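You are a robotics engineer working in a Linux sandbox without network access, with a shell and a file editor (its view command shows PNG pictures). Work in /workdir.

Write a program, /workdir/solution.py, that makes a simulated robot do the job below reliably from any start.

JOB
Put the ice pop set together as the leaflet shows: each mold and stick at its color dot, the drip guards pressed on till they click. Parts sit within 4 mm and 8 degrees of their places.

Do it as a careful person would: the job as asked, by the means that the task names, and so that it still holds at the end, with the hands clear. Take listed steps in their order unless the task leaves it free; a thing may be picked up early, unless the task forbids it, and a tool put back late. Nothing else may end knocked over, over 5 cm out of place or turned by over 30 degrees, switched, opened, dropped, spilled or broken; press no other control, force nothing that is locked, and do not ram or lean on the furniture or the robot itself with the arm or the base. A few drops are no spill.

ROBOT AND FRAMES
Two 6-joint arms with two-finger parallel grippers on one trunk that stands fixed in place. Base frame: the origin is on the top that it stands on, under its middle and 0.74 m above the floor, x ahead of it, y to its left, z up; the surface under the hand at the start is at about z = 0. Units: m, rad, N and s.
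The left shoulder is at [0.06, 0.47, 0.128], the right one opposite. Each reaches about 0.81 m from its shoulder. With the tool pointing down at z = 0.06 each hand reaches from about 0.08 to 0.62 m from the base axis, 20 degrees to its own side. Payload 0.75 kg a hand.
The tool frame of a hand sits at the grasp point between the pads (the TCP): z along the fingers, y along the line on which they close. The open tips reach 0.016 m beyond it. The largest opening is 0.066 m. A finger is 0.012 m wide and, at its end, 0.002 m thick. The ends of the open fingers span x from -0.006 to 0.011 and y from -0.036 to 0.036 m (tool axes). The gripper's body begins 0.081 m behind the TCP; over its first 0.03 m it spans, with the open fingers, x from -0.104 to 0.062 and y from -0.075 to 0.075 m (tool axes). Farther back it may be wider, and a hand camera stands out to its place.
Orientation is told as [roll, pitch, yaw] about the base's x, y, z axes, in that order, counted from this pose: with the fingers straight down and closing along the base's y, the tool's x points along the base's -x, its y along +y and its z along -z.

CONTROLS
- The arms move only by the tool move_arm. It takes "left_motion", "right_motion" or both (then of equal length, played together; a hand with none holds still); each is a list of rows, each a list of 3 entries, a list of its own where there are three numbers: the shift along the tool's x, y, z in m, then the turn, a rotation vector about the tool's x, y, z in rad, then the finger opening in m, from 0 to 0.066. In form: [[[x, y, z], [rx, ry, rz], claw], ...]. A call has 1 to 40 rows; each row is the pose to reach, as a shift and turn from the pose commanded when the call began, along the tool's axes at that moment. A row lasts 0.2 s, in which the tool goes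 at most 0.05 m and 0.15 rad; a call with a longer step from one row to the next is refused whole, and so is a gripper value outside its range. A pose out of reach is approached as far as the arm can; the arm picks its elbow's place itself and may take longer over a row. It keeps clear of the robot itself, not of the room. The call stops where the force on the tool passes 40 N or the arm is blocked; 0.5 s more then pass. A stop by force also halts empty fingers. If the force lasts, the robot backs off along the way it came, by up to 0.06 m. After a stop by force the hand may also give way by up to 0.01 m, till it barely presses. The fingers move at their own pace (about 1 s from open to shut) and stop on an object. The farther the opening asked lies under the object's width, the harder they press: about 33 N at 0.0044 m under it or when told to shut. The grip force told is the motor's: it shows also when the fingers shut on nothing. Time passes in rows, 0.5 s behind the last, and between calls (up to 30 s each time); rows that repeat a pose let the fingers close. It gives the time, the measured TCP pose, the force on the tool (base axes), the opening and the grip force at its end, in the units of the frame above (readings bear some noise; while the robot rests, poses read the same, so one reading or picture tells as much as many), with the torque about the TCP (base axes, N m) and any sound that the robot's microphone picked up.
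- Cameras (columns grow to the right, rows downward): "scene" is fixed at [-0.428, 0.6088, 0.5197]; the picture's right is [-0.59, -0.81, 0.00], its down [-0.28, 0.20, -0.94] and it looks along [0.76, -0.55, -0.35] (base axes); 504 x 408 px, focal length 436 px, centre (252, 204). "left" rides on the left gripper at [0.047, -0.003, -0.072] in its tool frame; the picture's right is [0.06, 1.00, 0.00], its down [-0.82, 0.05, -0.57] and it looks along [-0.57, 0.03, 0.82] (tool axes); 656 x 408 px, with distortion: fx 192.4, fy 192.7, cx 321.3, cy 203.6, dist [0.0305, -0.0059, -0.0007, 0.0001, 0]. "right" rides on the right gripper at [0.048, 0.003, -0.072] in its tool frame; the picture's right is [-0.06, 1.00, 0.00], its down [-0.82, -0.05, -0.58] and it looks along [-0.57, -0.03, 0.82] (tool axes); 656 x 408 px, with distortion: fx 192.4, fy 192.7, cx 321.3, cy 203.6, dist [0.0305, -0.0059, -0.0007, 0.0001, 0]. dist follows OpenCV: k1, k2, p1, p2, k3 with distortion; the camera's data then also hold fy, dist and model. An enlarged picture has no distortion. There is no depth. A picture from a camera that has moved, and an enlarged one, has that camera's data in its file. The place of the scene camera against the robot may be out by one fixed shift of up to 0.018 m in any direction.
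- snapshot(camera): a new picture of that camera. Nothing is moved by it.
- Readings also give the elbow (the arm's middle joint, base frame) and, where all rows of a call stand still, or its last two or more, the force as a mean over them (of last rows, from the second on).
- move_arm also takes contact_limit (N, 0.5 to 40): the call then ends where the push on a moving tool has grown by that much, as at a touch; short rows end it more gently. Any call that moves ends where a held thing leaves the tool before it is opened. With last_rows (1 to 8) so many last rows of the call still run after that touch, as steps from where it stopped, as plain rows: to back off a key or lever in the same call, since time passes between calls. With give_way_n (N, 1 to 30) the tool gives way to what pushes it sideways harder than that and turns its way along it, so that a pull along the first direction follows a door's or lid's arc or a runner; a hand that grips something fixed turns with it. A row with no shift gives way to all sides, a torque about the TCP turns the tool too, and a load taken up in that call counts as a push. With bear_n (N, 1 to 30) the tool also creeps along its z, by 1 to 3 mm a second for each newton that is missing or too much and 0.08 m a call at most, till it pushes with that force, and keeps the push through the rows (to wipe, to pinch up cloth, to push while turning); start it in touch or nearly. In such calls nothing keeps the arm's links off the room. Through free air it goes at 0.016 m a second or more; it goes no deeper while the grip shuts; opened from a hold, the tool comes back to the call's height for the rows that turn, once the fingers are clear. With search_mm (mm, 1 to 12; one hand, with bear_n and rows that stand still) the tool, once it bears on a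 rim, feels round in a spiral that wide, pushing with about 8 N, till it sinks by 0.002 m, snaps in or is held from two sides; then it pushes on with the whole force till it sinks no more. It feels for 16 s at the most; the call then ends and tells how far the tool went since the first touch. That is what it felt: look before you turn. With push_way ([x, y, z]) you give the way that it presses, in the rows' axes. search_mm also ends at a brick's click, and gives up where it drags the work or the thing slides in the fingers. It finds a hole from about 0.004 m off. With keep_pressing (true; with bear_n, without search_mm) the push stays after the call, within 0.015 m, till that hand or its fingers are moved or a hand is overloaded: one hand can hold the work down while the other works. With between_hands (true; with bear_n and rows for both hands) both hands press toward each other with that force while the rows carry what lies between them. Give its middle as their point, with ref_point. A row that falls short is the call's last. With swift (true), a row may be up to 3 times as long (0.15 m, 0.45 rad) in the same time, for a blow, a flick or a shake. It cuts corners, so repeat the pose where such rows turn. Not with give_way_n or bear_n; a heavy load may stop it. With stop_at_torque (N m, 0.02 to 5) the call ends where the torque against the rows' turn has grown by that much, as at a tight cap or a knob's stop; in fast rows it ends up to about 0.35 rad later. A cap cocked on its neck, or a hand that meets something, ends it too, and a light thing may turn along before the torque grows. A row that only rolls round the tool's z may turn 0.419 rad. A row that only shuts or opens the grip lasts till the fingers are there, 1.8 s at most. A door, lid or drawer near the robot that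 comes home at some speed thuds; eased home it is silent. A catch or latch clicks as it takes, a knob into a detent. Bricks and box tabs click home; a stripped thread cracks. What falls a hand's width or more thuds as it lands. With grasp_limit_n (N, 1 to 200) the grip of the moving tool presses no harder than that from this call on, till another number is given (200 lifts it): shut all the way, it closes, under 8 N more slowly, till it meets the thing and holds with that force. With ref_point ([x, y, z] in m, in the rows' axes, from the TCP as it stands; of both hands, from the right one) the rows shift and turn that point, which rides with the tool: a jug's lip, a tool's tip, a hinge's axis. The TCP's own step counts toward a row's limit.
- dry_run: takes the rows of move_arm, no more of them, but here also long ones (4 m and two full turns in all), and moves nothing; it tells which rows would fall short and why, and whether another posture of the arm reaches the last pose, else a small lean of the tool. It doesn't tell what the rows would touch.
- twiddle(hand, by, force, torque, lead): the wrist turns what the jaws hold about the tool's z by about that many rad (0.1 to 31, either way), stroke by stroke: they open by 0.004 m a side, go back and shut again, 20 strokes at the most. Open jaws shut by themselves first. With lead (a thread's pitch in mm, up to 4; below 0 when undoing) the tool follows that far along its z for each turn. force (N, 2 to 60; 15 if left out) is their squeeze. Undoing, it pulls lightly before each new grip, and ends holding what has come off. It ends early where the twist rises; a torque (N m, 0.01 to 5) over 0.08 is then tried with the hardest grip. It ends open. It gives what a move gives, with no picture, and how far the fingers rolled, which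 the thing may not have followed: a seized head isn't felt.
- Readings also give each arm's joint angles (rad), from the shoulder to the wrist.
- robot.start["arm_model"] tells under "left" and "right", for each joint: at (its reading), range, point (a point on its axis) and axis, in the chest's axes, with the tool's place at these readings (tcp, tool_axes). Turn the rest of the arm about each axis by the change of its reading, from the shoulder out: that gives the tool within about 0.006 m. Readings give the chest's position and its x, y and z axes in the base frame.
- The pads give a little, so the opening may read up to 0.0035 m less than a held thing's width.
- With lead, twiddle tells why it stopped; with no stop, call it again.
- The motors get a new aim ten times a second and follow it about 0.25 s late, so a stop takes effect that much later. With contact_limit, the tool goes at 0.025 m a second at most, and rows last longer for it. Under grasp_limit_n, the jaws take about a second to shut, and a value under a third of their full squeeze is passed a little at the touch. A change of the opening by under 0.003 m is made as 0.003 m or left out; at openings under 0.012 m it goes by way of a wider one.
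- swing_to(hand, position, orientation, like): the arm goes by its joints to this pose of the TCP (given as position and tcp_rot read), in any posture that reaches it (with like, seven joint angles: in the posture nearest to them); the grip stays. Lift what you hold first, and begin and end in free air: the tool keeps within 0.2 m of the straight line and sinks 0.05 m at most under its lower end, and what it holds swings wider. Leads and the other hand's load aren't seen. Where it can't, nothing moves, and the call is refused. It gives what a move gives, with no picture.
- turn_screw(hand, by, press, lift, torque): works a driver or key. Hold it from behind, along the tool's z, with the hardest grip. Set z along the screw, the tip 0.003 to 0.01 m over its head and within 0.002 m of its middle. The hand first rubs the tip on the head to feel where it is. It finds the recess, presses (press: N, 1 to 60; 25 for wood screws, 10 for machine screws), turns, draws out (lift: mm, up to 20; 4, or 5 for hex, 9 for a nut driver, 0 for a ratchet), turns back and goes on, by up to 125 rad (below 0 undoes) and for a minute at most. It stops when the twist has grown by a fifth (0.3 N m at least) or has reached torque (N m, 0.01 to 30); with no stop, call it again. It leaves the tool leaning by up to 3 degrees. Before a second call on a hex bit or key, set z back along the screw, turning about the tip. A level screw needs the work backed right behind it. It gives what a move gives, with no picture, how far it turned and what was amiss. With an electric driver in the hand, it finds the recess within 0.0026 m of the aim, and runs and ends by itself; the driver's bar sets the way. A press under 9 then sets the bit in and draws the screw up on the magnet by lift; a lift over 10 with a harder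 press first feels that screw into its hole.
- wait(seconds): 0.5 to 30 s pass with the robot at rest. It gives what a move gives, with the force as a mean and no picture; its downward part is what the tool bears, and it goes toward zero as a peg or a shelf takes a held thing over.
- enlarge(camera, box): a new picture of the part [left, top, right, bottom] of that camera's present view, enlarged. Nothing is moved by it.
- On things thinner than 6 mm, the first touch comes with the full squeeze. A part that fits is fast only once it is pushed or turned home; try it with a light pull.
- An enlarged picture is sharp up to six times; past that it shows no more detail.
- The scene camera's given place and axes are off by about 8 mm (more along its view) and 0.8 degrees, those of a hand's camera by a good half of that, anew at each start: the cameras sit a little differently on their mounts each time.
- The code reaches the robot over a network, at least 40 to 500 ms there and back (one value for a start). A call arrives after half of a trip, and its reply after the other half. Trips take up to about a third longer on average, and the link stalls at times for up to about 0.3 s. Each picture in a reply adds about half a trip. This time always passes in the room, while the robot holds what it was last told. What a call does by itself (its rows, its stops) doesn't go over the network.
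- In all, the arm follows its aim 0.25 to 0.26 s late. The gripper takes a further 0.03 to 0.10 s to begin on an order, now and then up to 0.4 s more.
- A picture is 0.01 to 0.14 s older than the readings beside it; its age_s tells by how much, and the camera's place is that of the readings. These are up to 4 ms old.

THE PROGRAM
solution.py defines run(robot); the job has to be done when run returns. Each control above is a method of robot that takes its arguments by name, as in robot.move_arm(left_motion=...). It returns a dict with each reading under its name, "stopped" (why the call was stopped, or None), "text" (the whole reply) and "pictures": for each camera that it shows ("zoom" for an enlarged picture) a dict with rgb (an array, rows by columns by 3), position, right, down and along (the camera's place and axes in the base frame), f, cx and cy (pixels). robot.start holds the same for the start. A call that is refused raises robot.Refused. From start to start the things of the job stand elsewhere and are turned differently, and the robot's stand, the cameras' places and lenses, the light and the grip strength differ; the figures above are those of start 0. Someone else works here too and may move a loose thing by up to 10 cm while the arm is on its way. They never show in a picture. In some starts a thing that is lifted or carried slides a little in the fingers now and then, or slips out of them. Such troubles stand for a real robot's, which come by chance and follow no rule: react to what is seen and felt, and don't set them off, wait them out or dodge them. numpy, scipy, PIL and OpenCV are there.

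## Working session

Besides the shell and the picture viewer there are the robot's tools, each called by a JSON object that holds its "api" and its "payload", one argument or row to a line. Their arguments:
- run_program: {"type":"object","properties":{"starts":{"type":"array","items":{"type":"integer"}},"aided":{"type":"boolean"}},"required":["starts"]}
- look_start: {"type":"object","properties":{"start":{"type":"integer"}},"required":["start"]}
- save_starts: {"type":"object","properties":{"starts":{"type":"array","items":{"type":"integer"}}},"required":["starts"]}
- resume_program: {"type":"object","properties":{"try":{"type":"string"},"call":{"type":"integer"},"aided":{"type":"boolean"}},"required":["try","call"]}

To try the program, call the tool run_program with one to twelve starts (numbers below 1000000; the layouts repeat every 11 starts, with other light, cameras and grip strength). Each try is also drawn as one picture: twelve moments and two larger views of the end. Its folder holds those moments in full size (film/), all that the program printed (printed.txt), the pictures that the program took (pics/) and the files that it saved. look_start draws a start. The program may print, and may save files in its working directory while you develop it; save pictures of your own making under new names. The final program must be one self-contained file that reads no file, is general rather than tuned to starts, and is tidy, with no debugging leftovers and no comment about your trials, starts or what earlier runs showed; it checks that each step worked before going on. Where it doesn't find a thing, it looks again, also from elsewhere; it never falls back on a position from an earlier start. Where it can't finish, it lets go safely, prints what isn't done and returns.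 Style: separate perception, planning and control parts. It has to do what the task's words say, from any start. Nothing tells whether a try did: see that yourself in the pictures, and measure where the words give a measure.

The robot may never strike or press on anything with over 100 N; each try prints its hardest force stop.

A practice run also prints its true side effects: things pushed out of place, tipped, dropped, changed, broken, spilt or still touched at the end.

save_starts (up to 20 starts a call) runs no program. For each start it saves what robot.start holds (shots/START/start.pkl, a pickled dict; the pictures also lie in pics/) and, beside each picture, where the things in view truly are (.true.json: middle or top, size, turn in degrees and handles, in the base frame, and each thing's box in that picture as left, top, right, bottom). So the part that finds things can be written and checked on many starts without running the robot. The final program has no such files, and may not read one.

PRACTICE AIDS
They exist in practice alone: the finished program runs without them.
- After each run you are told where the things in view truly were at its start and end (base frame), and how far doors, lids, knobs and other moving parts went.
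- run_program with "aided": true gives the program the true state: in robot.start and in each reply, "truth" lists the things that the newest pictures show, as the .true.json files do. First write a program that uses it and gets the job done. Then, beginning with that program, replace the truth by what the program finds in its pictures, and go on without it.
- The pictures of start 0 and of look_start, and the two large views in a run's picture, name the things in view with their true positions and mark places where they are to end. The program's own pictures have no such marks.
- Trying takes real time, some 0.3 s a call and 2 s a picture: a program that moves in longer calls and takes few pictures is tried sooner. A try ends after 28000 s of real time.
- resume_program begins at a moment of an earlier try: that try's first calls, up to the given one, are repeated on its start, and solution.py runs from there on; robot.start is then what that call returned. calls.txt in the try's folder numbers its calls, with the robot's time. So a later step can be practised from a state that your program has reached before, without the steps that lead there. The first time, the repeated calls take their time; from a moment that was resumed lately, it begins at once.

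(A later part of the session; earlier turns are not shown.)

View /workdir/runs/022_start0/film.png

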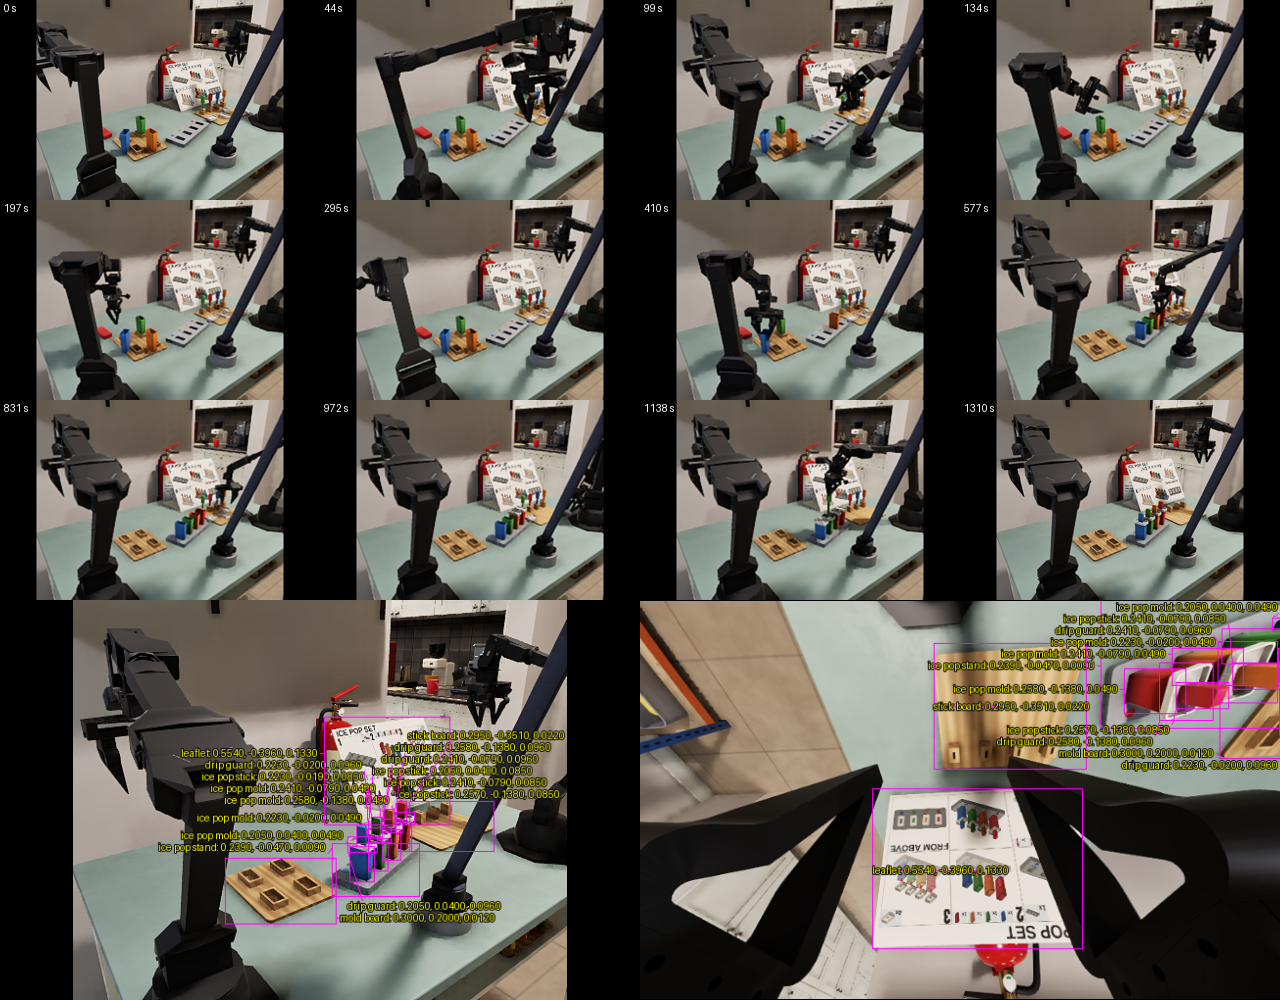

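{"api": "run_program", "payload": {
  "starts": [6,7,8,9,10,11,12,13,14,15,16,18],
  "aided": true
}}

```text
start 6: the program ran to its end; ended at 582 s after 251 calls; force stops 0; side effects: none; picture: runs/023_start6/film.png
truly, at the start (base frame, m): ice pop stand middle [0.098, -0.107, 0.009], turned -119.0 degrees; ice pop mold middle [-0.118, 0.321, 0.012], turned -56.0 degrees; ice pop stick middle [0.358, -0.19, 0.064], turned -49.0 degrees; ice pop mold middle [0.05, 0.048, 0.023], turned 46.0 degrees; ice pop stick middle [0.44, -0.286, 0.064], turned -49.0 degrees; ice pop mold middle [0.126, 0.137, 0.012], turned -24.0 degrees; ice pop stick middle [0.318, -0.143, 0.064], turned -49.0 degrees; ice pop mold middle [-0.137, 0.127, 0.053], turned -44.0 degrees; ice pop stick middle [0.4, -0.239, 0.064], turned -49.0 degrees; drip guard middle [0.206, -0.225, 0.017], turned -169.0 degrees; drip guard middle [0.279, -0.259, 0.017], turned -49.0 degrees; drip guard middle [0.319, -0.306, 0.017], turned -49.0 degrees; drip guard middle [0.36, -0.353, 0.017], turned -49.0 degrees; stick board middle [0.337, -0.25, 0.022], turned -49.0 degrees; leaflet middle [0.549, -0.099, 0.133], turned -48.0 degrees
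truly, at the end (base frame, m): ice pop stand middle [0.097, -0.108, 0.009], turned -119.0 degrees; ice pop mold middle [0.149, -0.031, 0.049], turned 60.0 degrees; ice pop stick middle [0.358, -0.19, 0.064], turned -49.0 degrees; ice pop mold middle [0.05, 0.048, 0.023], turned 46.0 degrees; ice pop stick middle [0.44, -0.286, 0.064], turned -49.0 degrees; ice pop mold middle [0.089, -0.139, 0.049], turned -119.0 degrees; ice pop stick middle [0.318, -0.143, 0.064], turned -49.0 degrees; ice pop mold middle [0.057, -0.193, 0.049], turned 60.0 degrees; ice pop stick middle [0.4, -0.239, 0.064], turned -49.0 degrees; drip guard middle [0.206, -0.225, 0.017], turned -169.0 degrees; drip guard middle [0.279, -0.259, 0.017], turned -49.0 degrees; drip guard middle [0.319, -0.306, 0.017], turned -49.0 degrees; drip guard middle [0.36, -0.353, 0.017], turned -49.0 degrees; stick board middle [0.337, -0.25, 0.022], turned -49.0 degrees
#122 the right arm has no free way.
#122 the right arm has no free way.
#122 the right arm has no free way.
#122 the right arm has no free way.
#122 the right arm has no free way.
#122 the right arm has no free way.
#122 the right arm has no free way.
#122 the right arm has no free way.
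#122 the right arm has no free way.
#122 the right arm has no free way.
#142 the blue mold does not sit right.
#159 the blue mold does not sit right.
#172 the blue mold is not in line.
Not done: no mold sits at the orange dot; no drip guard sits at the red dot; no drip guard sits at the orange dot; no drip guard sits at the green dot; no drip guard sits at the blue dot; no stick sits at the red dot; no stick sits at the orange dot; no stick sits at the green dot; no stick sits at 
calls 252 real 1064 s in calls 836 s

start 7: the program ran to its end; ended at 1140 s after 437 calls; force stops 0; side effects: none; picture: runs/023_start7/film.png
truly, at the start (base frame, m): ice pop stand middle [0.214, -0.045, 0.009], turned 88.0 degrees; ice pop mold middle [0.268, 0.36, 0.012], turned -58.0 degrees; ice pop stick middle [0.362, -0.307, 0.064], turned -94.0 degrees; ice pop mold middle [0.246, 0.204, 0.053], turned 65.0 degrees; ice pop stick middle [0.354, -0.434, 0.064], turned -94.0 degrees; ice pop mold middle [0.356, 0.124, 0.053], turned 99.0 degrees; ice pop stick middle [0.366, -0.246, 0.064], turned -94.0 degrees; ice pop mold middle [0.207, 0.27, 0.053], turned -45.0 degrees; ice pop stick middle [0.358, -0.372, 0.064], turned -94.0 degrees; drip guard middle [0.261, -0.24, 0.017], turned -94.0 degrees; drip guard middle [0.223, -0.31, 0.017], turned -89.0 degrees; drip guard middle [0.194, -0.377, 0.014], turned -35.0 degrees; drip guard middle [0.283, -0.448, 0.017], turned -86.0 degrees; mold board middle [0.3, 0.2, 0.012], turned -90.0 degrees; leaflet middle [0.574, -0.399, 0.133], turned -90.0 degrees; stick board middle [0.305, -0.336, 0.022], turned -94.0 degrees
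truly, at the end (base frame, m): ice pop stand middle [0.214, -0.045, 0.009], turned 89.0 degrees; ice pop mold middle [0.268, 0.36, 0.012], turned -58.0 degrees; ice pop stick middle [0.362, -0.307, 0.064], turned -94.0 degrees; ice pop mold middle [0.206, -0.076, 0.049], turned -91.0 degrees; ice pop stick middle [0.354, -0.434, 0.064], turned -94.0 degrees; ice pop mold middle [0.207, -0.014, 0.049], turned 89.0 degrees; ice pop stick middle [0.366, -0.246, 0.064], turned -94.0 degrees; ice pop mold middle [0.208, 0.048, 0.049], turned -92.0 degrees; ice pop stick middle [0.358, -0.372, 0.064], turned -94.0 degrees; drip guard middle [0.261, -0.24, 0.017], turned -94.0 degrees; drip guard middle [0.223, -0.31, 0.017], turned -89.0 degrees; drip guard middle [0.194, -0.377, 0.014], turned -35.0 degrees; drip guard middle [0.283, -0.448, 0.017], turned -86.0 degrees; stick board middle [0.305, -0.336, 0.022], turned -94.0 degrees; leaflet middle [0.574, -0.399, 0.133], turned -90.0 degrees; mold board middle [0.3, 0.201, 0.012], turned -90.0 degrees
#172 the left arm stopped: out of reach.
#183 the left arm stopped: out of reach.
#194 the left arm stopped: out of reach.
#205 the left arm stopped: out of reach.
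#216 the left arm stopped: out of reach.
#227 the left arm stopped: out of reach.
#238 the left arm stopped: out of reach.
#249 the left arm stopped: out of reach.
#260 the left arm stopped: out of reach.
#271 the left arm stopped: out of reach.
#282 the left arm stopped: out of reach.
#293 the left arm stopped: out of reach.
#304 the left arm stopped: out of reach.
#315 the left arm stopped: out of reach.
#326 the left arm stopped: out of reach.
#337 the left arm stopped: out of reach.
#348 the left arm stopped: out of reach.
#359 the left arm stopped: out of reach.
#370 the left arm stopped: out of reach.
#381 the left arm stopped: out of reach.
#392 the left arm stopped: out of reach.
#403 the left arm stopped: out of reach.
#414 the left arm stopped: out of reach.
#425 the left arm stopped: out of reach.
#436 the left arm stopped: out of reach.
Not done: no mold sits at the red dot; no drip guard sits at the red dot; no drip guard sits at the orange dot; no drip guard sits at the green dot; no drip guard sits at the blue dot; no stick sits at the red dot; no stick sits at the orange dot; no stick sits at the green dot; no stick sits at the
calls 438 real 1794 s in calls 1375 s

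start 8: the program ran to its end; ended at 1456 s after 748 calls; force stops 0; side effects: none; picture: runs/023_start8/film.png
truly, at the start (base frame, m): ice pop stand middle [0.225, -0.063, 0.009], turned -2.0 degrees; ice pop mold middle [0.401, 0.336, 0.012], turned 71.0 degrees; ice pop stick middle [0.348, -0.313, 0.064], turned -86.0 degrees; ice pop mold middle [0.204, 0.142, 0.053], turned 62.0 degrees; ice pop stick middle [0.358, -0.439, 0.064], turned -86.0 degrees; ice pop mold middle [0.346, 0.037, 0.023], turned -14.0 degrees; ice pop stick middle [0.344, -0.251, 0.064], turned -86.0 degrees; ice pop mold middle [0.268, 0.29, 0.053], turned -97.0 degrees; ice pop stick middle [0.353, -0.377, 0.064], turned -86.0 degrees; drip guard middle [0.288, -0.217, 0.012], turned 95.0 degrees; drip guard middle [0.244, -0.322, 0.017], turned -86.0 degrees; drip guard middle [0.248, -0.383, 0.017], turned -86.0 degrees; drip guard middle [0.222, -0.45, 0.017], turned 74.0 degrees; mold board middle [0.315, 0.203, 0.012], turned -97.0 degrees; stick board middle [0.296, -0.349, 0.022], turned -86.0 degrees; leaflet middle [0.546, -0.445, 0.133], turned -92.0 degrees
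truly, at the end (base frame, m): ice pop stand middle [0.227, -0.063, 0.009], turned -2.0 degrees; ice pop mold middle [0.134, -0.053, 0.049], turned -2.0 degrees; ice pop stick middle [0.134, -0.053, 0.085], turned 0.0 degrees; ice pop mold middle [0.196, -0.054, 0.049], turned 179.0 degrees; ice pop stick middle [0.196, -0.054, 0.085], turned 1.0 degrees; ice pop mold middle [0.258, -0.056, 0.049], turned 179.0 degrees; ice pop stick middle [0.259, -0.056, 0.085], turned -180.0 degrees; ice pop mold middle [0.32, -0.057, 0.049], turned -1.0 degrees; ice pop stick middle [0.32, -0.057, 0.085], turned 0.0 degrees; drip guard middle [0.32, -0.057, 0.096], turned 179.0 degrees; drip guard middle [0.258, -0.056, 0.096], turned -1.0 degrees; drip guard middle [0.196, -0.054, 0.096], turned 179.0 degrees; drip guard middle [0.134, -0.053, 0.096], turned 178.0 degrees; stick board middle [0.295, -0.349, 0.022], turned -86.0 degrees; leaflet middle [0.546, -0.445, 0.133], turned -92.0 degrees; mold board middle [0.315, 0.203, 0.012], turned -97.0 degrees
#115 the part does not go in.
#125 the part does not go in.
#136 the green mold is not in line.
#146 the part does not go in.
#157 the part does not go in.
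#191 the blue mold is not in line.
#203 the part does not go in.
#214 the blue mold is not in line.
#226 the part does not go in.
#238 the part does not go in.
#272 the part does not go in.
#285 the part does not go in.
#296 the part does not go in.
#307 the blue mold is not in line.
#316 the blue mold is not in line.
#331 the blue mold is not where it was.
#353 the orange mold is not in line.
#364 the orange mold is not in line.
#374 the orange mold is not in line.
#717 the green stick is not in line.
#728 the green stick is not in line.
The ice pop set is put together.
calls 749 real 2266 s in calls 2016 s

start 9: the program ran to its end; ended at 957 s after 479 calls; force stops 0; side effects: none; picture: runs/023_start9/film.png
truly, at the start (base frame, m): ice pop stand middle [0.216, -0.113, 0.009], turned 162.0 degrees; ice pop mold middle [0.477, 0.217, 0.023], turned -84.0 degrees; ice pop stick middle [0.355, -0.319, 0.064], turned -93.0 degrees; ice pop mold middle [0.25, 0.117, 0.053], turned -89.0 degrees; ice pop stick middle [0.347, -0.446, 0.064], turned -93.0 degrees; ice pop mold middle [0.358, 0.046, 0.012], turned 86.0 degrees; ice pop stick middle [0.359, -0.258, 0.064], turned -93.0 degrees; ice pop mold middle [0.301, 0.362, 0.023], turned -3.0 degrees; ice pop stick middle [0.351, -0.384, 0.064], turned -93.0 degrees; drip guard middle [0.194, -0.25, 0.014], turned 91.0 degrees; drip guard middle [0.25, -0.314, 0.017], turned -93.0 degrees; drip guard middle [0.223, -0.38, 0.017], turned -86.0 degrees; drip guard middle [0.24, -0.463, 0.017], turned -11.0 degrees; stick board middle [0.298, -0.348, 0.022], turned -93.0 degrees; mold board middle [0.3, 0.2, 0.012], turned -90.0 degrees; leaflet middle [0.546, -0.428, 0.133], turned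 -92.0 degrees
truly, at the end (base frame, m): ice pop stand middle [0.215, -0.112, 0.009], turned 162.0 degrees; ice pop mold middle [0.353, -0.056, 0.045], turned 162.0 degrees; ice pop stick middle [0.355, -0.319, 0.064], turned -93.0 degrees; ice pop mold middle [0.242, -0.129, 0.049], turned -17.0 degrees; ice pop stick middle [0.347, -0.446, 0.064], turned -93.0 degrees; ice pop mold middle [0.183, -0.11, 0.049], turned -18.0 degrees; ice pop stick middle [0.359, -0.258, 0.064], turned -93.0 degrees; ice pop mold middle [0.124, -0.091, 0.049], turned -18.0 degrees; ice pop stick middle [0.351, -0.384, 0.064], turned -93.0 degrees; drip guard middle [0.194, -0.25, 0.014], turned 91.0 degrees; drip guard middle [0.25, -0.314, 0.017], turned -93.0 degrees; drip guard middle [0.223, -0.38, 0.017], turned -86.0 degrees; drip guard middle [0.24, -0.463, 0.017], turned -11.0 degrees; stick board middle [0.298, -0.348, 0.022], turned -93.0 degrees; leaflet middle [0.546, -0.428, 0.133], turned -92.0 degrees; mold board middle [0.3, 0.2, 0.012], turned -90.0 degrees
#145 the part does not go in.
#157 the part does not go in.
#169 the part does not go in.
#181 the part does not go in.
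#193 the part does not go in.
#215 the left arm has no free way.
#216 the left arm has no free way.
#217 the left arm has no free way.
#218 the left arm has no free way.
#219 the left arm has no free way.
#220 the left arm has no free way.
#221 the left arm has no free way.
#250 the part does not go in.
#262 the part does not go in.
#275 the part does not go in.
#285 the part does not go in.
#294 the orange mold is not in line.
#309 the orange mold is not where it was.
#378 the part does not go in.
#390 the part does not go in.
#403 the red mold does not sit right.
#414 the part does not go in.
#427 the red mold does not sit right.
#439 the part does not go in.
#473 the part does not go in.
Not done: no mold sits at the red dot; no drip guard sits at the red dot; no drip guard sits at the orange dot; no drip guard sits at the green dot; no drip guard sits at the blue dot; no stick sits at the red dot; no stick sits at the orange dot; no stick sits at the green dot; no stick sits at the
calls 480 real 1690 s in calls 1460 s

start 10: the program ran to its end; ended at 1102 s after 511 calls; force stops 0; side effects: none; picture: runs/023_start10/film.png
truly, at the start (base frame, m): ice pop stand middle [0.215, -0.088, 0.009], turned -143.0 degrees; ice pop mold middle [0.314, 0.271, 0.053], turned -85.0 degrees; ice pop stick middle [0.349, -0.328, 0.064], turned -90.0 degrees; ice pop mold middle [0.127, 0.19, 0.012], turned -10.0 degrees; ice pop stick middle [0.349, -0.455, 0.064], turned -90.0 degrees; ice pop mold middle [0.325, 0.043, 0.023], turned -138.0 degrees; ice pop stick middle [0.349, -0.266, 0.064], turned -90.0 degrees; ice pop mold middle [0.183, 0.345, 0.012], turned 101.0 degrees; ice pop stick middle [0.349, -0.393, 0.064], turned -90.0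 degrees; drip guard middle [0.206, -0.253, 0.017], turned -90.0 degrees; drip guard middle [0.244, -0.329, 0.017], turned -90.0 degrees; drip guard middle [0.244, -0.391, 0.017], turned -90.0 degrees; drip guard middle [0.2, -0.463, 0.017], turned 109.0 degrees; stick board middle [0.294, -0.36, 0.022], turned -90.0 degrees; leaflet middle [0.541, -0.405, 0.133], turned -83.0 degrees; mold board middle [0.3, 0.2, 0.012], turned -90.0 degrees
truly, at the end (base frame, m): ice pop stand middle [0.216, -0.087, 0.009], turned -143.0 degrees; ice pop mold middle [0.295, -0.039, 0.049], turned -143.0 degrees; ice pop stick middle [0.295, -0.039, 0.085], turned 38.0 degrees; ice pop mold middle [0.246, -0.075, 0.049], turned 37.0 degrees; ice pop stick middle [0.246, -0.076, 0.085], turned 37.0 degrees; ice pop mold middle [0.196, -0.112, 0.049], turned 37.0 degrees; ice pop stick middle [0.196, -0.112, 0.085], turned 37.0 degrees; ice pop mold middle [0.146, -0.149, 0.049], turned 37.0 degrees; ice pop stick middle [0.147, -0.149, 0.085], turned 37.0 degrees; drip guard middle [0.295, -0.039, 0.096], turned -143.0 degrees; drip guard middle [0.146, -0.149, 0.096], turned 37.0 degrees; drip guard middle [0.246, -0.075, 0.096], turned -142.0 degrees; drip guard middle [0.196, -0.112, 0.096], turned -143.0 degrees; stick board middle [0.294, -0.36, 0.022], turned -90.0 degrees; leaflet middle [0.541, -0.405, 0.133], turned -83.0 degrees; mold board middle [0.3, 0.2, 0.012], turned -90.0 degrees
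#140 the orange mold is not in line.
#187 the left arm stopped: out of reach.
#199 the left arm stopped: out of reach.
#210 the left arm stopped: out of reach.
#221 the left arm stopped: out of reach.
#250 the blue mold is not where it was.
#470 the orange stick is not in line.
The ice pop set is put together.
calls 512 real 1904 s in calls 1633 s

start 11: the program ran to its end; ended at 1567 s after 601 calls; force stops 0; side effects: none; picture: runs/023_start11/film.png
truly, at the start (base frame, m): ice pop stand middle [0.239, -0.045, 0.009], turned 107.0 degrees; ice pop mold middle [0.472, 0.3, 0.012], turned -170.0 degrees; ice pop stick middle [0.35, -0.318, 0.064], turned -90.0 degrees; ice pop mold middle [0.216, 0.189, 0.053], turned 94.0 degrees; ice pop stick middle [0.35, -0.444, 0.064], turned -90.0 degrees; ice pop mold middle [0.352, 0.158, 0.053], turned -90.0 degrees; ice pop stick middle [0.35, -0.256, 0.064], turned -90.0 degrees; ice pop mold middle [0.275, 0.279, 0.053], turned -139.0 degrees; ice pop stick middle [0.35, -0.382, 0.064], turned -90.0 degrees; drip guard middle [0.262, -0.239, 0.017], turned -179.0 degrees; drip guard middle [0.245, -0.319, 0.017], turned -90.0 degrees; drip guard middle [0.285, -0.392, 0.017], turned -124.0 degrees; drip guard middle [0.201, -0.481, 0.013], turned -109.0 degrees; stick board middle [0.295, -0.35, 0.022], turned -90.0 degrees; leaflet middle [0.554, -0.396, 0.133], turned -89.0 degrees; mold board middle [0.3, 0.2, 0.012], turned -90.0 degrees
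truly, at the end (base frame, m): ice pop stand middle [0.239, -0.046, 0.009], turned 107.0 degrees; ice pop mold middle [0.258, -0.137, 0.049], turned -73.0 degrees; ice pop stick middle [0.258, -0.137, 0.085], turned -72.0 degrees; ice pop mold middle [0.241, -0.078, 0.049], turned 107.0 degrees; ice pop stick middle [0.24, -0.079, 0.085], turned -74.0 degrees; ice pop mold middle [0.222, -0.019, 0.049], turned 107.0 degrees; ice pop stick middle [0.222, -0.019, 0.085], turned -72.0 degrees; ice pop mold middle [0.205, 0.04, 0.049], turned 107.0 degrees; ice pop stick middle [0.204, 0.04, 0.085], turned -74.0 degrees; drip guard middle [0.258, -0.137, 0.096], turned 107.0 degrees; drip guard middle [0.222, -0.019, 0.096], turned -72.0 degrees; drip guard middle [0.241, -0.078, 0.096], turned -74.0 degrees; drip guard middle [0.205, 0.04, 0.096], turned 106.0 degrees; stick board middle [0.295, -0.351, 0.022], turned -90.0 degrees; leaflet middle [0.554, -0.396, 0.133], turned -89.0 degrees; mold board middle [0.3, 0.2, 0.012], turned -90.0 degrees
#393 the drip guard is not in line.
#471 the red stick does not sit right.
#506 the orange stick is not in line.
#521 the orange stick does not sit right.
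#581 the blue stick does not sit right.
The ice pop set is put together.
calls 602 real 2343 s in calls 1983 s

start 12: the program ran to its end; ended at 953 s after 469 calls; force stops 0; side effects: none; picture: runs/023_start12/film.png
truly, at the start (base frame, m): ice pop stand middle [0.22, -0.049, 0.009], turned 155.0 degrees; ice pop mold middle [0.367, 0.343, 0.012], turned -92.0 degrees; ice pop stick middle [0.356, -0.315, 0.064], turned -91.0 degrees; ice pop mold middle [0.128, 0.093, 0.012], turned -162.0 degrees; ice pop stick middle [0.354, -0.442, 0.064], turned -91.0 degrees; ice pop mold middle [0.304, 0.122, 0.053], turned 87.0 degrees; ice pop stick middle [0.357, -0.253, 0.064], turned -91.0 degrees; ice pop mold middle [0.123, 0.218, 0.012], turned 12.0 degrees; ice pop stick middle [0.355, -0.38, 0.064], turned -91.0 degrees; drip guard middle [0.252, -0.253, 0.017], turned -91.0 degrees; drip guard middle [0.251, -0.315, 0.017], turned -91.0 degrees; drip guard middle [0.25, -0.377, 0.017], turned -91.0 degrees; drip guard middle [0.215, -0.46, 0.017], turned -64.0 degrees; stick board middle [0.3, -0.347, 0.022], turned -91.0 degrees; mold board middle [0.295, 0.197, 0.012], turned -88.0 degrees; leaflet middle [0.578, -0.444, 0.133], turned -89.0 degrees
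truly, at the end (base frame, m): ice pop stand middle [0.221, -0.049, 0.009], turned 155.0 degrees; ice pop mold middle [0.302, -0.096, 0.049], turned 155.0 degrees; ice pop stick middle [0.302, -0.096, 0.085], turned -25.0 degrees; ice pop mold middle [0.246, -0.069, 0.049], turned -25.0 degrees; ice pop stick middle [0.245, -0.069, 0.085], turned -25.0 degrees; ice pop mold middle [0.19, -0.043, 0.049], turned 155.0 degrees; ice pop stick middle [0.19, -0.044, 0.085], turned 155.0 degrees; ice pop mold middle [0.134, -0.017, 0.049], turned 155.0 degrees; ice pop stick middle [0.134, -0.016, 0.085], turned -25.0 degrees; drip guard middle [0.134, -0.017, 0.096], turned 155.0 degrees; drip guard middle [0.19, -0.043, 0.096], turned 155.0 degrees; drip guard middle [0.302, -0.096, 0.096], turned 155.0 degrees; drip guard middle [0.246, -0.069, 0.096], turned -25.0 degrees; stick board middle [0.3, -0.347, 0.022], turned -91.0 degrees; leaflet middle [0.578, -0.444, 0.133], turned -89.0 degrees; mold board middle [0.295, 0.197, 0.012], turned -88.0 degrees
#388 the orange stick is not where it was.
The ice pop set is put together.
calls 470 real 1676 s in calls 1434 s

start 13: the program ran to its end; ended at 1188 s after 540 calls; force stops 0; side effects: none; picture: runs/023_start13/film.png
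truly, at the start (base frame, m): ice pop stand middle [0.212, -0.047, 0.009], turned 18.0 degrees; ice pop mold middle [0.402, 0.286, 0.053], turned -115.0 degrees; ice pop stick middle [0.367, -0.316, 0.064], turned -92.0 degrees; ice pop mold middle [0.257, 0.151, 0.053], turned -86.0 degrees; ice pop stick middle [0.362, -0.442, 0.064], turned -92.0 degrees; ice pop mold middle [0.361, 0.069, 0.012], turned -91.0 degrees; ice pop stick middle [0.37, -0.254, 0.064], turned -92.0 degrees; ice pop mold middle [0.301, 0.271, 0.053], turned -178.0 degrees; ice pop stick middle [0.365, -0.38, 0.064], turned -92.0 degrees; drip guard middle [0.305, -0.218, 0.015], turned -174.0 degrees; drip guard middle [0.262, -0.313, 0.017], turned -92.0 degrees; drip guard middle [0.217, -0.388, 0.017], turned 167.0 degrees; drip guard middle [0.23, -0.47, 0.015], turned -121.0 degrees; stick board middle [0.311, -0.346, 0.022], turned -92.0 degrees; leaflet middle [0.576, -0.462, 0.133], turned -87.0 degrees; mold board middle [0.305, 0.197, 0.012], turned -86.0 degrees
truly, at the end (base frame, m): ice pop stand middle [0.213, -0.046, 0.009], turned 18.0 degrees; ice pop mold middle [0.122, -0.067, 0.049], turned -162.0 degrees; ice pop stick middle [0.122, -0.068, 0.085], turned 18.0 degrees; ice pop mold middle [0.181, -0.048, 0.049], turned 18.0 degrees; ice pop stick middle [0.181, -0.048, 0.085], turned 20.0 degrees; ice pop mold middle [0.24, -0.029, 0.049], turned -162.0 degrees; ice pop stick middle [0.24, -0.029, 0.085], turned -162.0 degrees; ice pop mold middle [0.298, -0.01, 0.049], turned -162.0 degrees; ice pop stick middle [0.298, -0.01, 0.085], turned 21.0 degrees; drip guard middle [0.122, -0.067, 0.096], turned 18.0 degrees; drip guard middle [0.298, -0.01, 0.096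], turned 19.0 degrees; drip guard middle [0.24, -0.029, 0.096], turned -162.0 degrees; drip guard middle [0.181, -0.048, 0.096], turned 18.0 degrees; stick board middle [0.311, -0.346, 0.022], turned -92.0 degrees; leaflet middle [0.576, -0.462, 0.133], turned -87.0 degrees; mold board middle [0.305, 0.197, 0.012], turned -86.0 degrees
#114 the red mold is not in line.
#170 the blue mold is not in line.
#181 the blue mold is not in line.
#191 the blue mold is not in line.
#202 the blue mold is not in line.
#213 the blue mold is not in line.
#291 the green mold does not sit right.
The ice pop set is put together.
calls 541 real 1895 s in calls 1665 s

start 14: the program ran to its end; ended at 3881 s after 1347 calls; force stops 0; side effects: none; picture: runs/023_start14/film.png
truly, at the start (base frame, m): ice pop stand middle [0.226, -0.001, 0.009], turned -164.0 degrees; ice pop mold middle [0.352, 0.292, 0.053], turned -90.0 degrees; ice pop stick middle [0.357, -0.245, 0.064], turned -82.0 degrees; ice pop mold middle [0.203, 0.2, 0.053], turned 169.0 degrees; ice pop stick middle [0.374, -0.371, 0.064], turned -82.0 degrees; ice pop mold middle [0.401, 0.183, 0.053], turned 142.0 degrees; ice pop stick middle [0.348, -0.184, 0.064], turned -82.0 degrees; ice pop mold middle [0.285, 0.332, 0.053], turned 71.0 degrees; ice pop stick middle [0.366, -0.309, 0.064], turned -82.0 degrees; drip guard middle [0.244, -0.2, 0.017], turned -82.0 degrees; drip guard middle [0.253, -0.261, 0.017], turned -82.0 degrees; drip guard middle [0.261, -0.322, 0.017], turned -82.0 degrees; drip guard middle [0.211, -0.407, 0.012], turned -166.0 degrees; stick board middle [0.307, -0.285, 0.022], turned -82.0 degrees; leaflet middle [0.566, -0.409, 0.133], turned -94.0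 degrees; mold board middle [0.3, 0.25, 0.012], turned -90.0 degrees
truly, at the end (base frame, m): ice pop stand middle [0.226, -0.002, 0.009], turned -164.0 degrees; ice pop mold middle [0.318, 0.016, 0.049], turned -164.0 degrees; ice pop stick middle [0.317, 0.015, 0.085], turned 18.0 degrees; ice pop mold middle [0.259, -0.001, 0.049], turned -164.0 degrees; ice pop stick middle [0.259, -0.002, 0.085], turned 19.0 degrees; ice pop mold middle [0.198, -0.018, 0.049], turned 17.0 degrees; ice pop stick middle [0.198, -0.018, 0.085], turned 17.0 degrees; ice pop mold middle [0.139, -0.035, 0.049], turned 16.0 degrees; ice pop stick middle [0.139, -0.035, 0.085], turned 16.0 degrees; drip guard middle [0.259, -0.001, 0.096], turned 17.0 degrees; drip guard middle [0.318, 0.016, 0.096], turned 17.0 degrees; drip guard middle [0.198, -0.018, 0.096], turned 17.0 degrees; drip guard middle [0.139, -0.035, 0.096], turned 16.0 degrees; stick board middle [0.307, -0.285, 0.022], turned -82.0 degrees; mold board middle [0.3, 0.25, 0.012], turned -90.0 degrees; leaflet middle [0.566, -0.409, 0.133], turned -94.0 degrees
#691 the drip guard is not where it was.
#990 the stand is not where it was.
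#1037 the stand is nowhere to be seen.
#1162 the green mold is not where it was.
#1286 the orange stick is not where it was.
#1316 the orange stick does not sit right.
#1327 the orange stick is not in line.
The ice pop set is put together.
calls 1348 real 5727 s in calls 4429 s

start 15: the program ran to its end; ended at 1211 s after 576 calls; force stops 0; side effects: none; picture: runs/023_start15/film.png
truly, at the start (base frame, m): ice pop stand middle [0.269, -0.061, 0.009], turned 106.0 degrees; ice pop mold middle [0.272, 0.276, 0.053], turned -153.0 degrees; ice pop stick middle [0.35, -0.318, 0.064], turned -90.0 degrees; ice pop mold middle [0.238, 0.081, 0.026], turned 106.0 degrees; ice pop stick middle [0.35, -0.444, 0.064], turned -90.0 degrees; ice pop mold middle [0.344, 0.153, 0.053], turned -82.0 degrees; ice pop stick middle [0.35, -0.256, 0.064], turned -90.0 degrees; ice pop mold middle [0.192, 0.205, 0.053], turned -90.0 degrees; ice pop stick middle [0.35, -0.382, 0.064], turned -90.0 degrees; drip guard middle [0.245, -0.257, 0.017], turned -90.0 degrees; drip guard middle [0.245, -0.319, 0.017], turned -90.0 degrees; drip guard middle [0.234, -0.375, 0.017], turned 102.0 degrees; drip guard middle [0.245, -0.443, 0.017], turned -90.0 degrees; stick board middle [0.295, -0.35, 0.022], turned -90.0 degrees; leaflet middle [0.57, -0.455, 0.133], turned -87.0 degrees; mold board middle [0.279, 0.221, 0.012], turned -76.0 degrees
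truly, at the end (base frame, m): ice pop stand middle [0.269, -0.061, 0.009], turned 106.0 degrees; ice pop mold middle [0.287, -0.153, 0.049], turned -73.0 degrees; ice pop stick middle [0.35, -0.318, 0.064], turned -90.0 degrees; ice pop mold middle [0.366, -0.01, 0.012], turned 178.0 degrees; ice pop stick middle [0.35, -0.444, 0.064], turned -90.0 degrees; ice pop mold middle [0.252, -0.034, 0.049], turned 107.0 degrees; ice pop stick middle [0.35, -0.256, 0.064], turned -90.0 degrees; ice pop mold middle [0.138, 0.078, 0.045], turned -72.0 degrees; ice pop stick middle [0.35, -0.382, 0.064], turned -90.0 degrees; drip guard middle [0.245, -0.257, 0.017], turned -90.0 degrees; drip guard middle [0.245, -0.319, 0.017], turned -90.0 degrees; drip guard middle [0.234, -0.375, 0.017], turned 102.0 degrees; drip guard middle [0.245, -0.443, 0.017], turned -90.0 degrees; stick board middle [0.295, -0.35, 0.022], turned -90.0 degrees; mold board middle [0.279, 0.221, 0.012], turned -76.0 degrees; leaflet middle [0.57, -0.455, 0.133], turned -87.0 degrees
#57 the stand is nowhere to be seen.
#110 the stand is nowhere to be seen.
#245 the orange mold is not in line.
#257 the part does not go in.
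#269 the part does not go in.
#280 the part does not go in.
#290 the part does not go in.
#302 the orange mold does not sit right.
#314 the part does not go in.
#343 the part does not go in.
#354 the blue mold is not in line.
#365 the blue mold is not in line.
#375 the blue mold is not in line.
#388 the part does not go in.
#399 the blue mold does not sit right.
#414 the blue mold is not where it was.
#438 the green mold is not in line.
#447 the green mold is not in line.
#457 the green mold is not in line.
#468 the green mold is not in line.
#480 the part does not go in.
#493 the green mold does not sit right.
#506 the green mold does not sit right.
#558 the blue mold does not sit right.
#570 the blue mold does not sit right.
Not done: no mold sits at the orange dot; no mold sits at the blue dot; no drip guard sits at the red dot; no drip guard sits at the orange dot; no drip guard sits at the green dot; no drip guard sits at the blue dot; no stick sits at the red dot; no stick sits at the orange dot; no stick sits at th
calls 577 real 1986 s in calls 1737 s

start 16: the program ran to its end; ended at 967 s after 474 calls; force stops 0; side effects: none; picture: runs/023_start16/film.png
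truly, at the start (base frame, m): ice pop stand middle [0.215, -0.132, 0.009], turned 178.0 degrees; ice pop mold middle [0.38, 0.284, 0.053], turned 110.0 degrees; ice pop stick middle [0.36, -0.311, 0.064], turned -90.0 degrees; ice pop mold middle [0.197, 0.13, 0.053], turned 179.0 degrees; ice pop stick middle [0.361, -0.438, 0.064], turned -90.0 degrees; ice pop mold middle [0.321, 0.042, 0.012], turned -86.0 degrees; ice pop stick middle [0.36, -0.249, 0.064], turned -90.0 degrees; ice pop mold middle [0.234, 0.208, 0.053], turned -104.0 degrees; ice pop stick middle [0.36, -0.376, 0.064], turned -90.0 degrees; drip guard middle [0.255, -0.251, 0.017], turned -90.0 degrees; drip guard middle [0.255, -0.313, 0.017], turned -90.0 degrees; drip guard middle [0.255, -0.375, 0.017], turned -90.0 degrees; drip guard middle [0.195, -0.466, 0.013], turned -3.0 degrees; stick board middle [0.305, -0.344, 0.022], turned -90.0 degrees; leaflet middle [0.548, -0.417, 0.133], turned -95.0 degrees; mold board middle [0.3, 0.2, 0.012], turned -90.0 degrees
truly, at the end (base frame, m): ice pop stand middle [0.217, -0.134, 0.009], turned 178.0 degrees; ice pop mold middle [0.31, -0.146, 0.049], turned -2.0 degrees; ice pop stick middle [0.309, -0.147, 0.085], turned -2.0 degrees; ice pop mold middle [0.248, -0.143, 0.049], turned 178.0 degrees; ice pop stick middle [0.248, -0.143, 0.085], turned -2.0 degrees; ice pop mold middle [0.186, -0.14, 0.049], turned 178.0 degrees; ice pop stick middle [0.186, -0.141, 0.085], turned 178.0 degrees; ice pop mold middle [0.123, -0.138, 0.049], turned 178.0 degrees; ice pop stick middle [0.123, -0.139, 0.085], turned -1.0 degrees; drip guard middle [0.248, -0.143, 0.096], turned 178.0 degrees; drip guard middle [0.186, -0.14, 0.096], turned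 178.0 degrees; drip guard middle [0.31, -0.146, 0.096], turned 178.0 degrees; drip guard middle [0.123, -0.138, 0.096], turned -2.0 degrees; stick board middle [0.305, -0.345, 0.022], turned -90.0 degrees; leaflet middle [0.548, -0.417, 0.133], turned -95.0 degrees; mold board middle [0.3, 0.2, 0.012], turned -90.0 degrees
#134 the red mold is not in line.
#246 the drip guard is not in line.
#394 the blue stick is not in line.
#431 the red stick does not sit right.
The ice pop set is put together.
calls 475 real 1734 s in calls 1521 s

start 18: the program ran to its end; ended at 1097 s after 447 calls; force stops 0; side effects: none; picture: runs/023_start18/film.png
truly, at the start (base frame, m): ice pop stand middle [0.214, -0.045, 0.009], turned 88.0 degrees; ice pop mold middle [0.268, 0.36, 0.012], turned -58.0 degrees; ice pop stick middle [0.362, -0.308, 0.064], turned -94.0 degrees; ice pop mold middle [0.246, 0.204, 0.053], turned 65.0 degrees; ice pop stick middle [0.354, -0.434, 0.064], turned -94.0 degrees; ice pop mold middle [0.356, 0.124, 0.053], turned 98.0 degrees; ice pop stick middle [0.366, -0.246, 0.064], turned -94.0 degrees; ice pop mold middle [0.207, 0.27, 0.053], turned -45.0 degrees; ice pop stick middle [0.358, -0.372, 0.064], turned -94.0 degrees; drip guard middle [0.261, -0.24, 0.017], turned -94.0 degrees; drip guard middle [0.223, -0.31, 0.017], turned -89.0 degrees; drip guard middle [0.193, -0.378, 0.014], turned -35.0 degrees; drip guard middle [0.283, -0.448, 0.017], turned -86.0 degrees; stick board middle [0.305, -0.336, 0.022], turned -94.0 degrees; mold board middle [0.3, 0.2, 0.012], turned -90.0 degrees; leaflet middle [0.573, -0.399, 0.133], turned -90.0 degrees
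truly, at the end (base frame, m): ice pop stand middle [0.215, -0.044, 0.009], turned 88.0 degrees; ice pop mold middle [0.268, 0.36, 0.012], turned -58.0 degrees; ice pop stick middle [0.362, -0.308, 0.064], turned -94.0 degrees; ice pop mold middle [0.207, -0.075, 0.049], turned 88.0 degrees; ice pop stick middle [0.354, -0.434, 0.064], turned -94.0 degrees; ice pop mold middle [0.207, -0.012, 0.049], turned -92.0 degrees; ice pop stick middle [0.366, -0.246, 0.064], turned -94.0 degrees; ice pop mold middle [0.21, 0.049, 0.049], turned 88.0 degrees; ice pop stick middle [0.358, -0.372, 0.064], turned -94.0 degrees; drip guard middle [0.261, -0.24, 0.017], turned -94.0 degrees; drip guard middle [0.223, -0.31, 0.017], turned -89.0 degrees; drip guard middle [0.193, -0.378, 0.014], turned -35.0 degrees; drip guard middle [0.283, -0.448, 0.017], turned -86.0 degrees; stick board middle [0.305, -0.336, 0.022], turned -94.0 degrees; leaflet middle [0.573, -0.399, 0.133], turned -90.0 degrees; mold board middle [0.3, 0.2, 0.012], turned -90.0 degrees
#182 the left arm stopped: out of reach.
#193 the left arm stopped: out of reach.
#204 the left arm stopped: out of reach.
#215 the left arm stopped: out of reach.
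#226 the left arm stopped: out of reach.
#237 the left arm stopped: out of reach.
#248 the left arm stopped: out of reach.
#259 the left arm stopped: out of reach.
#270 the left arm stopped: out of reach.
#281 the left arm stopped: out of reach.
#292 the left arm stopped: out of reach.
#303 the left arm stopped: out of reach.
#314 the left arm stopped: out of reach.
#325 the left arm stopped: out of reach.
#336 the left arm stopped: out of reach.
#347 the left arm stopped: out of reach.
#358 the left arm stopped: out of reach.
#369 the left arm stopped: out of reach.
#380 the left arm stopped: out of reach.
#391 the left arm stopped: out of reach.
#402 the left arm stopped: out of reach.
#413 the left arm stopped: out of reach.
#424 the left arm stopped: out of reach.
#435 the left arm stopped: out of reach.
#446 the left arm stopped: out of reach.
Not done: no mold sits at the red dot; no drip guard sits at the red dot; no drip guard sits at the orange dot; no drip guard sits at the green dot; no drip guard sits at the blue dot; no stick sits at the red dot; no stick sits at the orange dot; no stick sits at the green dot; no stick sits at the
calls 448 real 1782 s in calls 1355 s
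```

```bash
cd /workdir
grep -n -A48 -m1 "plan " runs/023_start8/trace.txt | cut -c1-140; grep misfits runs/023_start{8,9,15,13}/trace.txt runs/022_start{1,4}/trace.txt
```

```text
37: 280 #96 plan green mold slot 2 right w28 grasp-tilt 52 cost 2.0  
38- 292 #98   refit green mold q0.88 f0.91 a0.66 n102 d 0.6 1.6 -0.0 deg 1.7 -0.2 -0.6 
39- 310 #106   in hand q0.92 f0.99 a0.71 n48 d -0.4 -1.2 0.9 deg -1.0 0.7 0.0 
40- 310 #106   refit stand q0.89 f0.75 a0.00 n17 d -0.3 -0.4 -0.0 deg -0.0 0.0 -0.2 
41- 322 #113   in hand q0.95 f0.99 a0.71 n51 d 0.1 0.0 -0.4 deg 1.0 -0.2 -0.0 
42-Trouble: the part does not go in.
43- 329 #118   in hand q0.95 f0.99 a0.71 n50 d -0.1 -0.1 -0.2 deg 0.4 0.5 -0.1 
44- 329 #118   refit stand q0.92 f0.84 a0.06 n35 d 0.4 0.1 -0.0 deg 0.0 -0.0 0.3 
45- 336 #123   in hand q0.94 f0.99 a0.71 n50 d 0.1 0.2 -0.5 deg 1.3 -0.3 0.0 
46-Trouble: the part does not go in.
47- 344 #128   in hand q0.93 f0.99 a0.70 n50 d -0.0 -0.4 0.5 deg -1.4 0.2 -0.1 
48- 344 #128   refit stand q0.91 f0.88 a0.12 n34 d 0.1 0.1 -0.0 deg 0.0 0.0 0.0 
49- 355 #135   in hand q0.93 f0.99 a0.71 n49 d 0.1 0.1 1.0 deg -2.3 -0.2 -0.0 
50-Trouble: the green mold is not in line.
51- 361 #139   in hand q0.92 f0.99 a0.71 n49 d 0.0 0.1 -0.0 deg 0.1 -0.0 0.0 
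52- 361 #139   refit stand q0.90 f0.88 a0.12 n59 d 0.1 0.5 -0.0 deg 0.0 -0.0 -0.0 
53- 368 #144   in hand q0.95 f0.99 a0.71 n50 d 0.1 -0.1 -0.6 deg 1.5 -0.4 0.1 
54-Trouble: the part does not go in.
55- 376 #149   in hand q0.92 f0.99 a0.71 n49 d -0.1 -0.0 -0.1 deg 0.3 0.6 -0.1 
56- 376 #149   refit stand q0.92 f0.75 a0.00 n28 d 0.1 -0.7 -0.0 deg -0.0 0.0 0.0 
57- 385 #155   in hand q0.93 f0.99 a0.71 n50 d 0.1 0.1 -0.6 deg 1.5 -0.3 0.1 
58-Trouble: the part does not go in.
59- 395 #160   in hand q0.94 f0.99 a0.71 n50 d 0.1 0.2 0.1 deg -1.1 -0.4 0.0 
60- 406 #167   in hand q0.94 f0.99 a0.70 n50 d -0.1 0.2 -0.6 deg 1.8 0.1 -0.0 
61- 408 #169   in hand q0.93 f0.99 a0.70 n49 d 0.0 0.0 -0.0 deg 0.1 0.0 -0.0 
62- 412 #172   refit green mold q0.89 f0.99 a0.73 n99 d -0.5 -1.8 0.7 deg -0.8 -0.6 -1.1 
63- 412 #172 plan blue mold slot 3 left w28 grasp-tilt 15 cost 0.9  
64- 422 #175   refit blue mold q0.90 f0.75 a0.35 n105 d -0.2 0.9 0.5 deg 1.4 0.0 0.2 
65- 438 #183   in hand q0.92 f0.83 a0.43 n37 d 0.2 -1.2 -0.0 deg -0.4 0.1 -0.5 
66- 438 #183   refit stand q0.89 f0.95 a0.67 n349 d -0.3 1.6 -0.9 deg 0.1 -0.0 -0.0 
67- 449 #190   in hand q0.92 f0.84 a0.45 n37 d -0.0 0.4 -0.2 deg 0.6 0.0 0.0 
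68-Trouble: the blue mold is not in line.
69- 454 #194   in hand q0.89 f0.82 a0.41 n35 d -0.0 -0.7 0.2 deg -0.9 -0.0 -0.0 
70- 454 #194   refit stand q0.90 f0.95 a0.66 n352 d 0.3 -0.6 -0.1 deg 0.0 -0.0 -0.0 
71- 465 #201   in hand q0.90 f0.84 a0.45 n36 d -0.1 0.8 -0.3 deg 1.2 -0.0 -0.1 
72-Trouble: the part does not go in.
73- 473 #206   in hand q0.85 f0.84 a0.45 n34 d -0.2 -0.1 0.8 deg -1.0 -0.0 0.2 
74- 473 #206   refit stand q0.90 f0.95 a0.66 n342 d -0.6 0.9 -0.2 deg 0.1 0.1 -0.1 
75- 484 #213   in hand q0.88 f0.80 a0.41 n36 d 0.1 -1.4 -0.5 deg -2.0 0.0 -0.2 
76-Trouble: the blue mold is not in line.
77- 489 #217   in hand q0.88 f0.80 a0.39 n36 d 0.0 -0.5 0.1 deg -0.7 -0.0 0.0 
78- 489 #217   refit stand q0.88 f0.95 a0.66 n318 d 0.5 -0.6 -0.3 deg 0.1 -0.0 0.1 
79- 500 #224   in hand q0.91 f0.80 a0.41 n37 d -0.0 0.2 -0.1 deg 0.4 -0.0 -0.1 
80-Trouble: the part does not go in.
81- 508 #229   in hand q0.88 f0.79 a0.39 n36 d 0.0 -1.3 0.3 deg -2.2 -0.0 0.1 
82- 508 #229   refit stand q0.89 f0.95 a0.67 n330 d 0.3 -0.4 -0.4 deg 0.1 -0.0 0.0 
83- 518 #236   in hand q0.88 f0.79 a0.39 n36 d 0.0 0.0 0.0 deg 0.0 -0.0 -0.0 
84-Trouble: the part does not go in.
85- 531 #241   in hand q0.89 f0.34 a0.05 n37 d -0.0 -0.6 -0.6 deg -1.2 -0.1 -0.1 
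runs/023_start8/trace.txt: 125 #49   misfits 0.9 0.8 1.2 0.9 0.8 0.8 0.7 
runs/023_start8/trace.txt: 175 #65   misfits 0.9 0.8 1.2 0.9 0.8 0.8 0.7 0.7 0.9 0.9 0.9 1.2 0.9 1.0 
runs/023_start9/trace.txt: 127 #48   misfits 144.1 141.6 1.3 0.8 0.9 3.5 4.5 
runs/023_start9/trace.txt: 174 #64   misfits 141.3 137.9 1.5 1.0 0.8 6.4 7.9 0.9 1.5 1.4 1.1 1.3 1.3 1.0 
runs/023_start15/trace.txt: 422 #156   misfits 1.0 1.3 0.9 1.0 0.7 1.8 0.6 
runs/023_start15/trace.txt: 463 #171   misfits 1.0 1.3 0.9 1.0 0.7 1.8 0.6 1.5 0.7 1.0 2.2 1.4 1.1 2.5 
runs/023_start13/trace.txt: 134 #48   misfits 149.7 0.4 30.9 1.2 0.7 0.9 0.8 
runs/023_start13/trace.txt: 180 #64   misfits 149.4 0.4 30.9 1.2 0.7 1.0 0.8 1.5 0.7 0.8 0.9 1.6 0.7 1.0 
runs/022_start1/trace.txt: 126 #48   misfits 0.6 1.0 0.9 1.0 0.8 0.6 0.8 
runs/022_start1/trace.txt: 170 #63   misfits 0.6 1.0 0.9 1.0 0.8 0.6 0.8 1.0 0.9 0.8 1.2 1.6 0.8 0.7 
runs/022_start4/trace.txt: 118 #48   misfits 1.3 0.4 1.7 1.9 0.5 1.8 1.3 
runs/022_start4/trace.txt: 158 #63   misfits 1.3 0.4 1.7 1.8 0.5 1.8 1.3 0.8 0.9 1.3 0.9 0.7 1.7 0.9 
```

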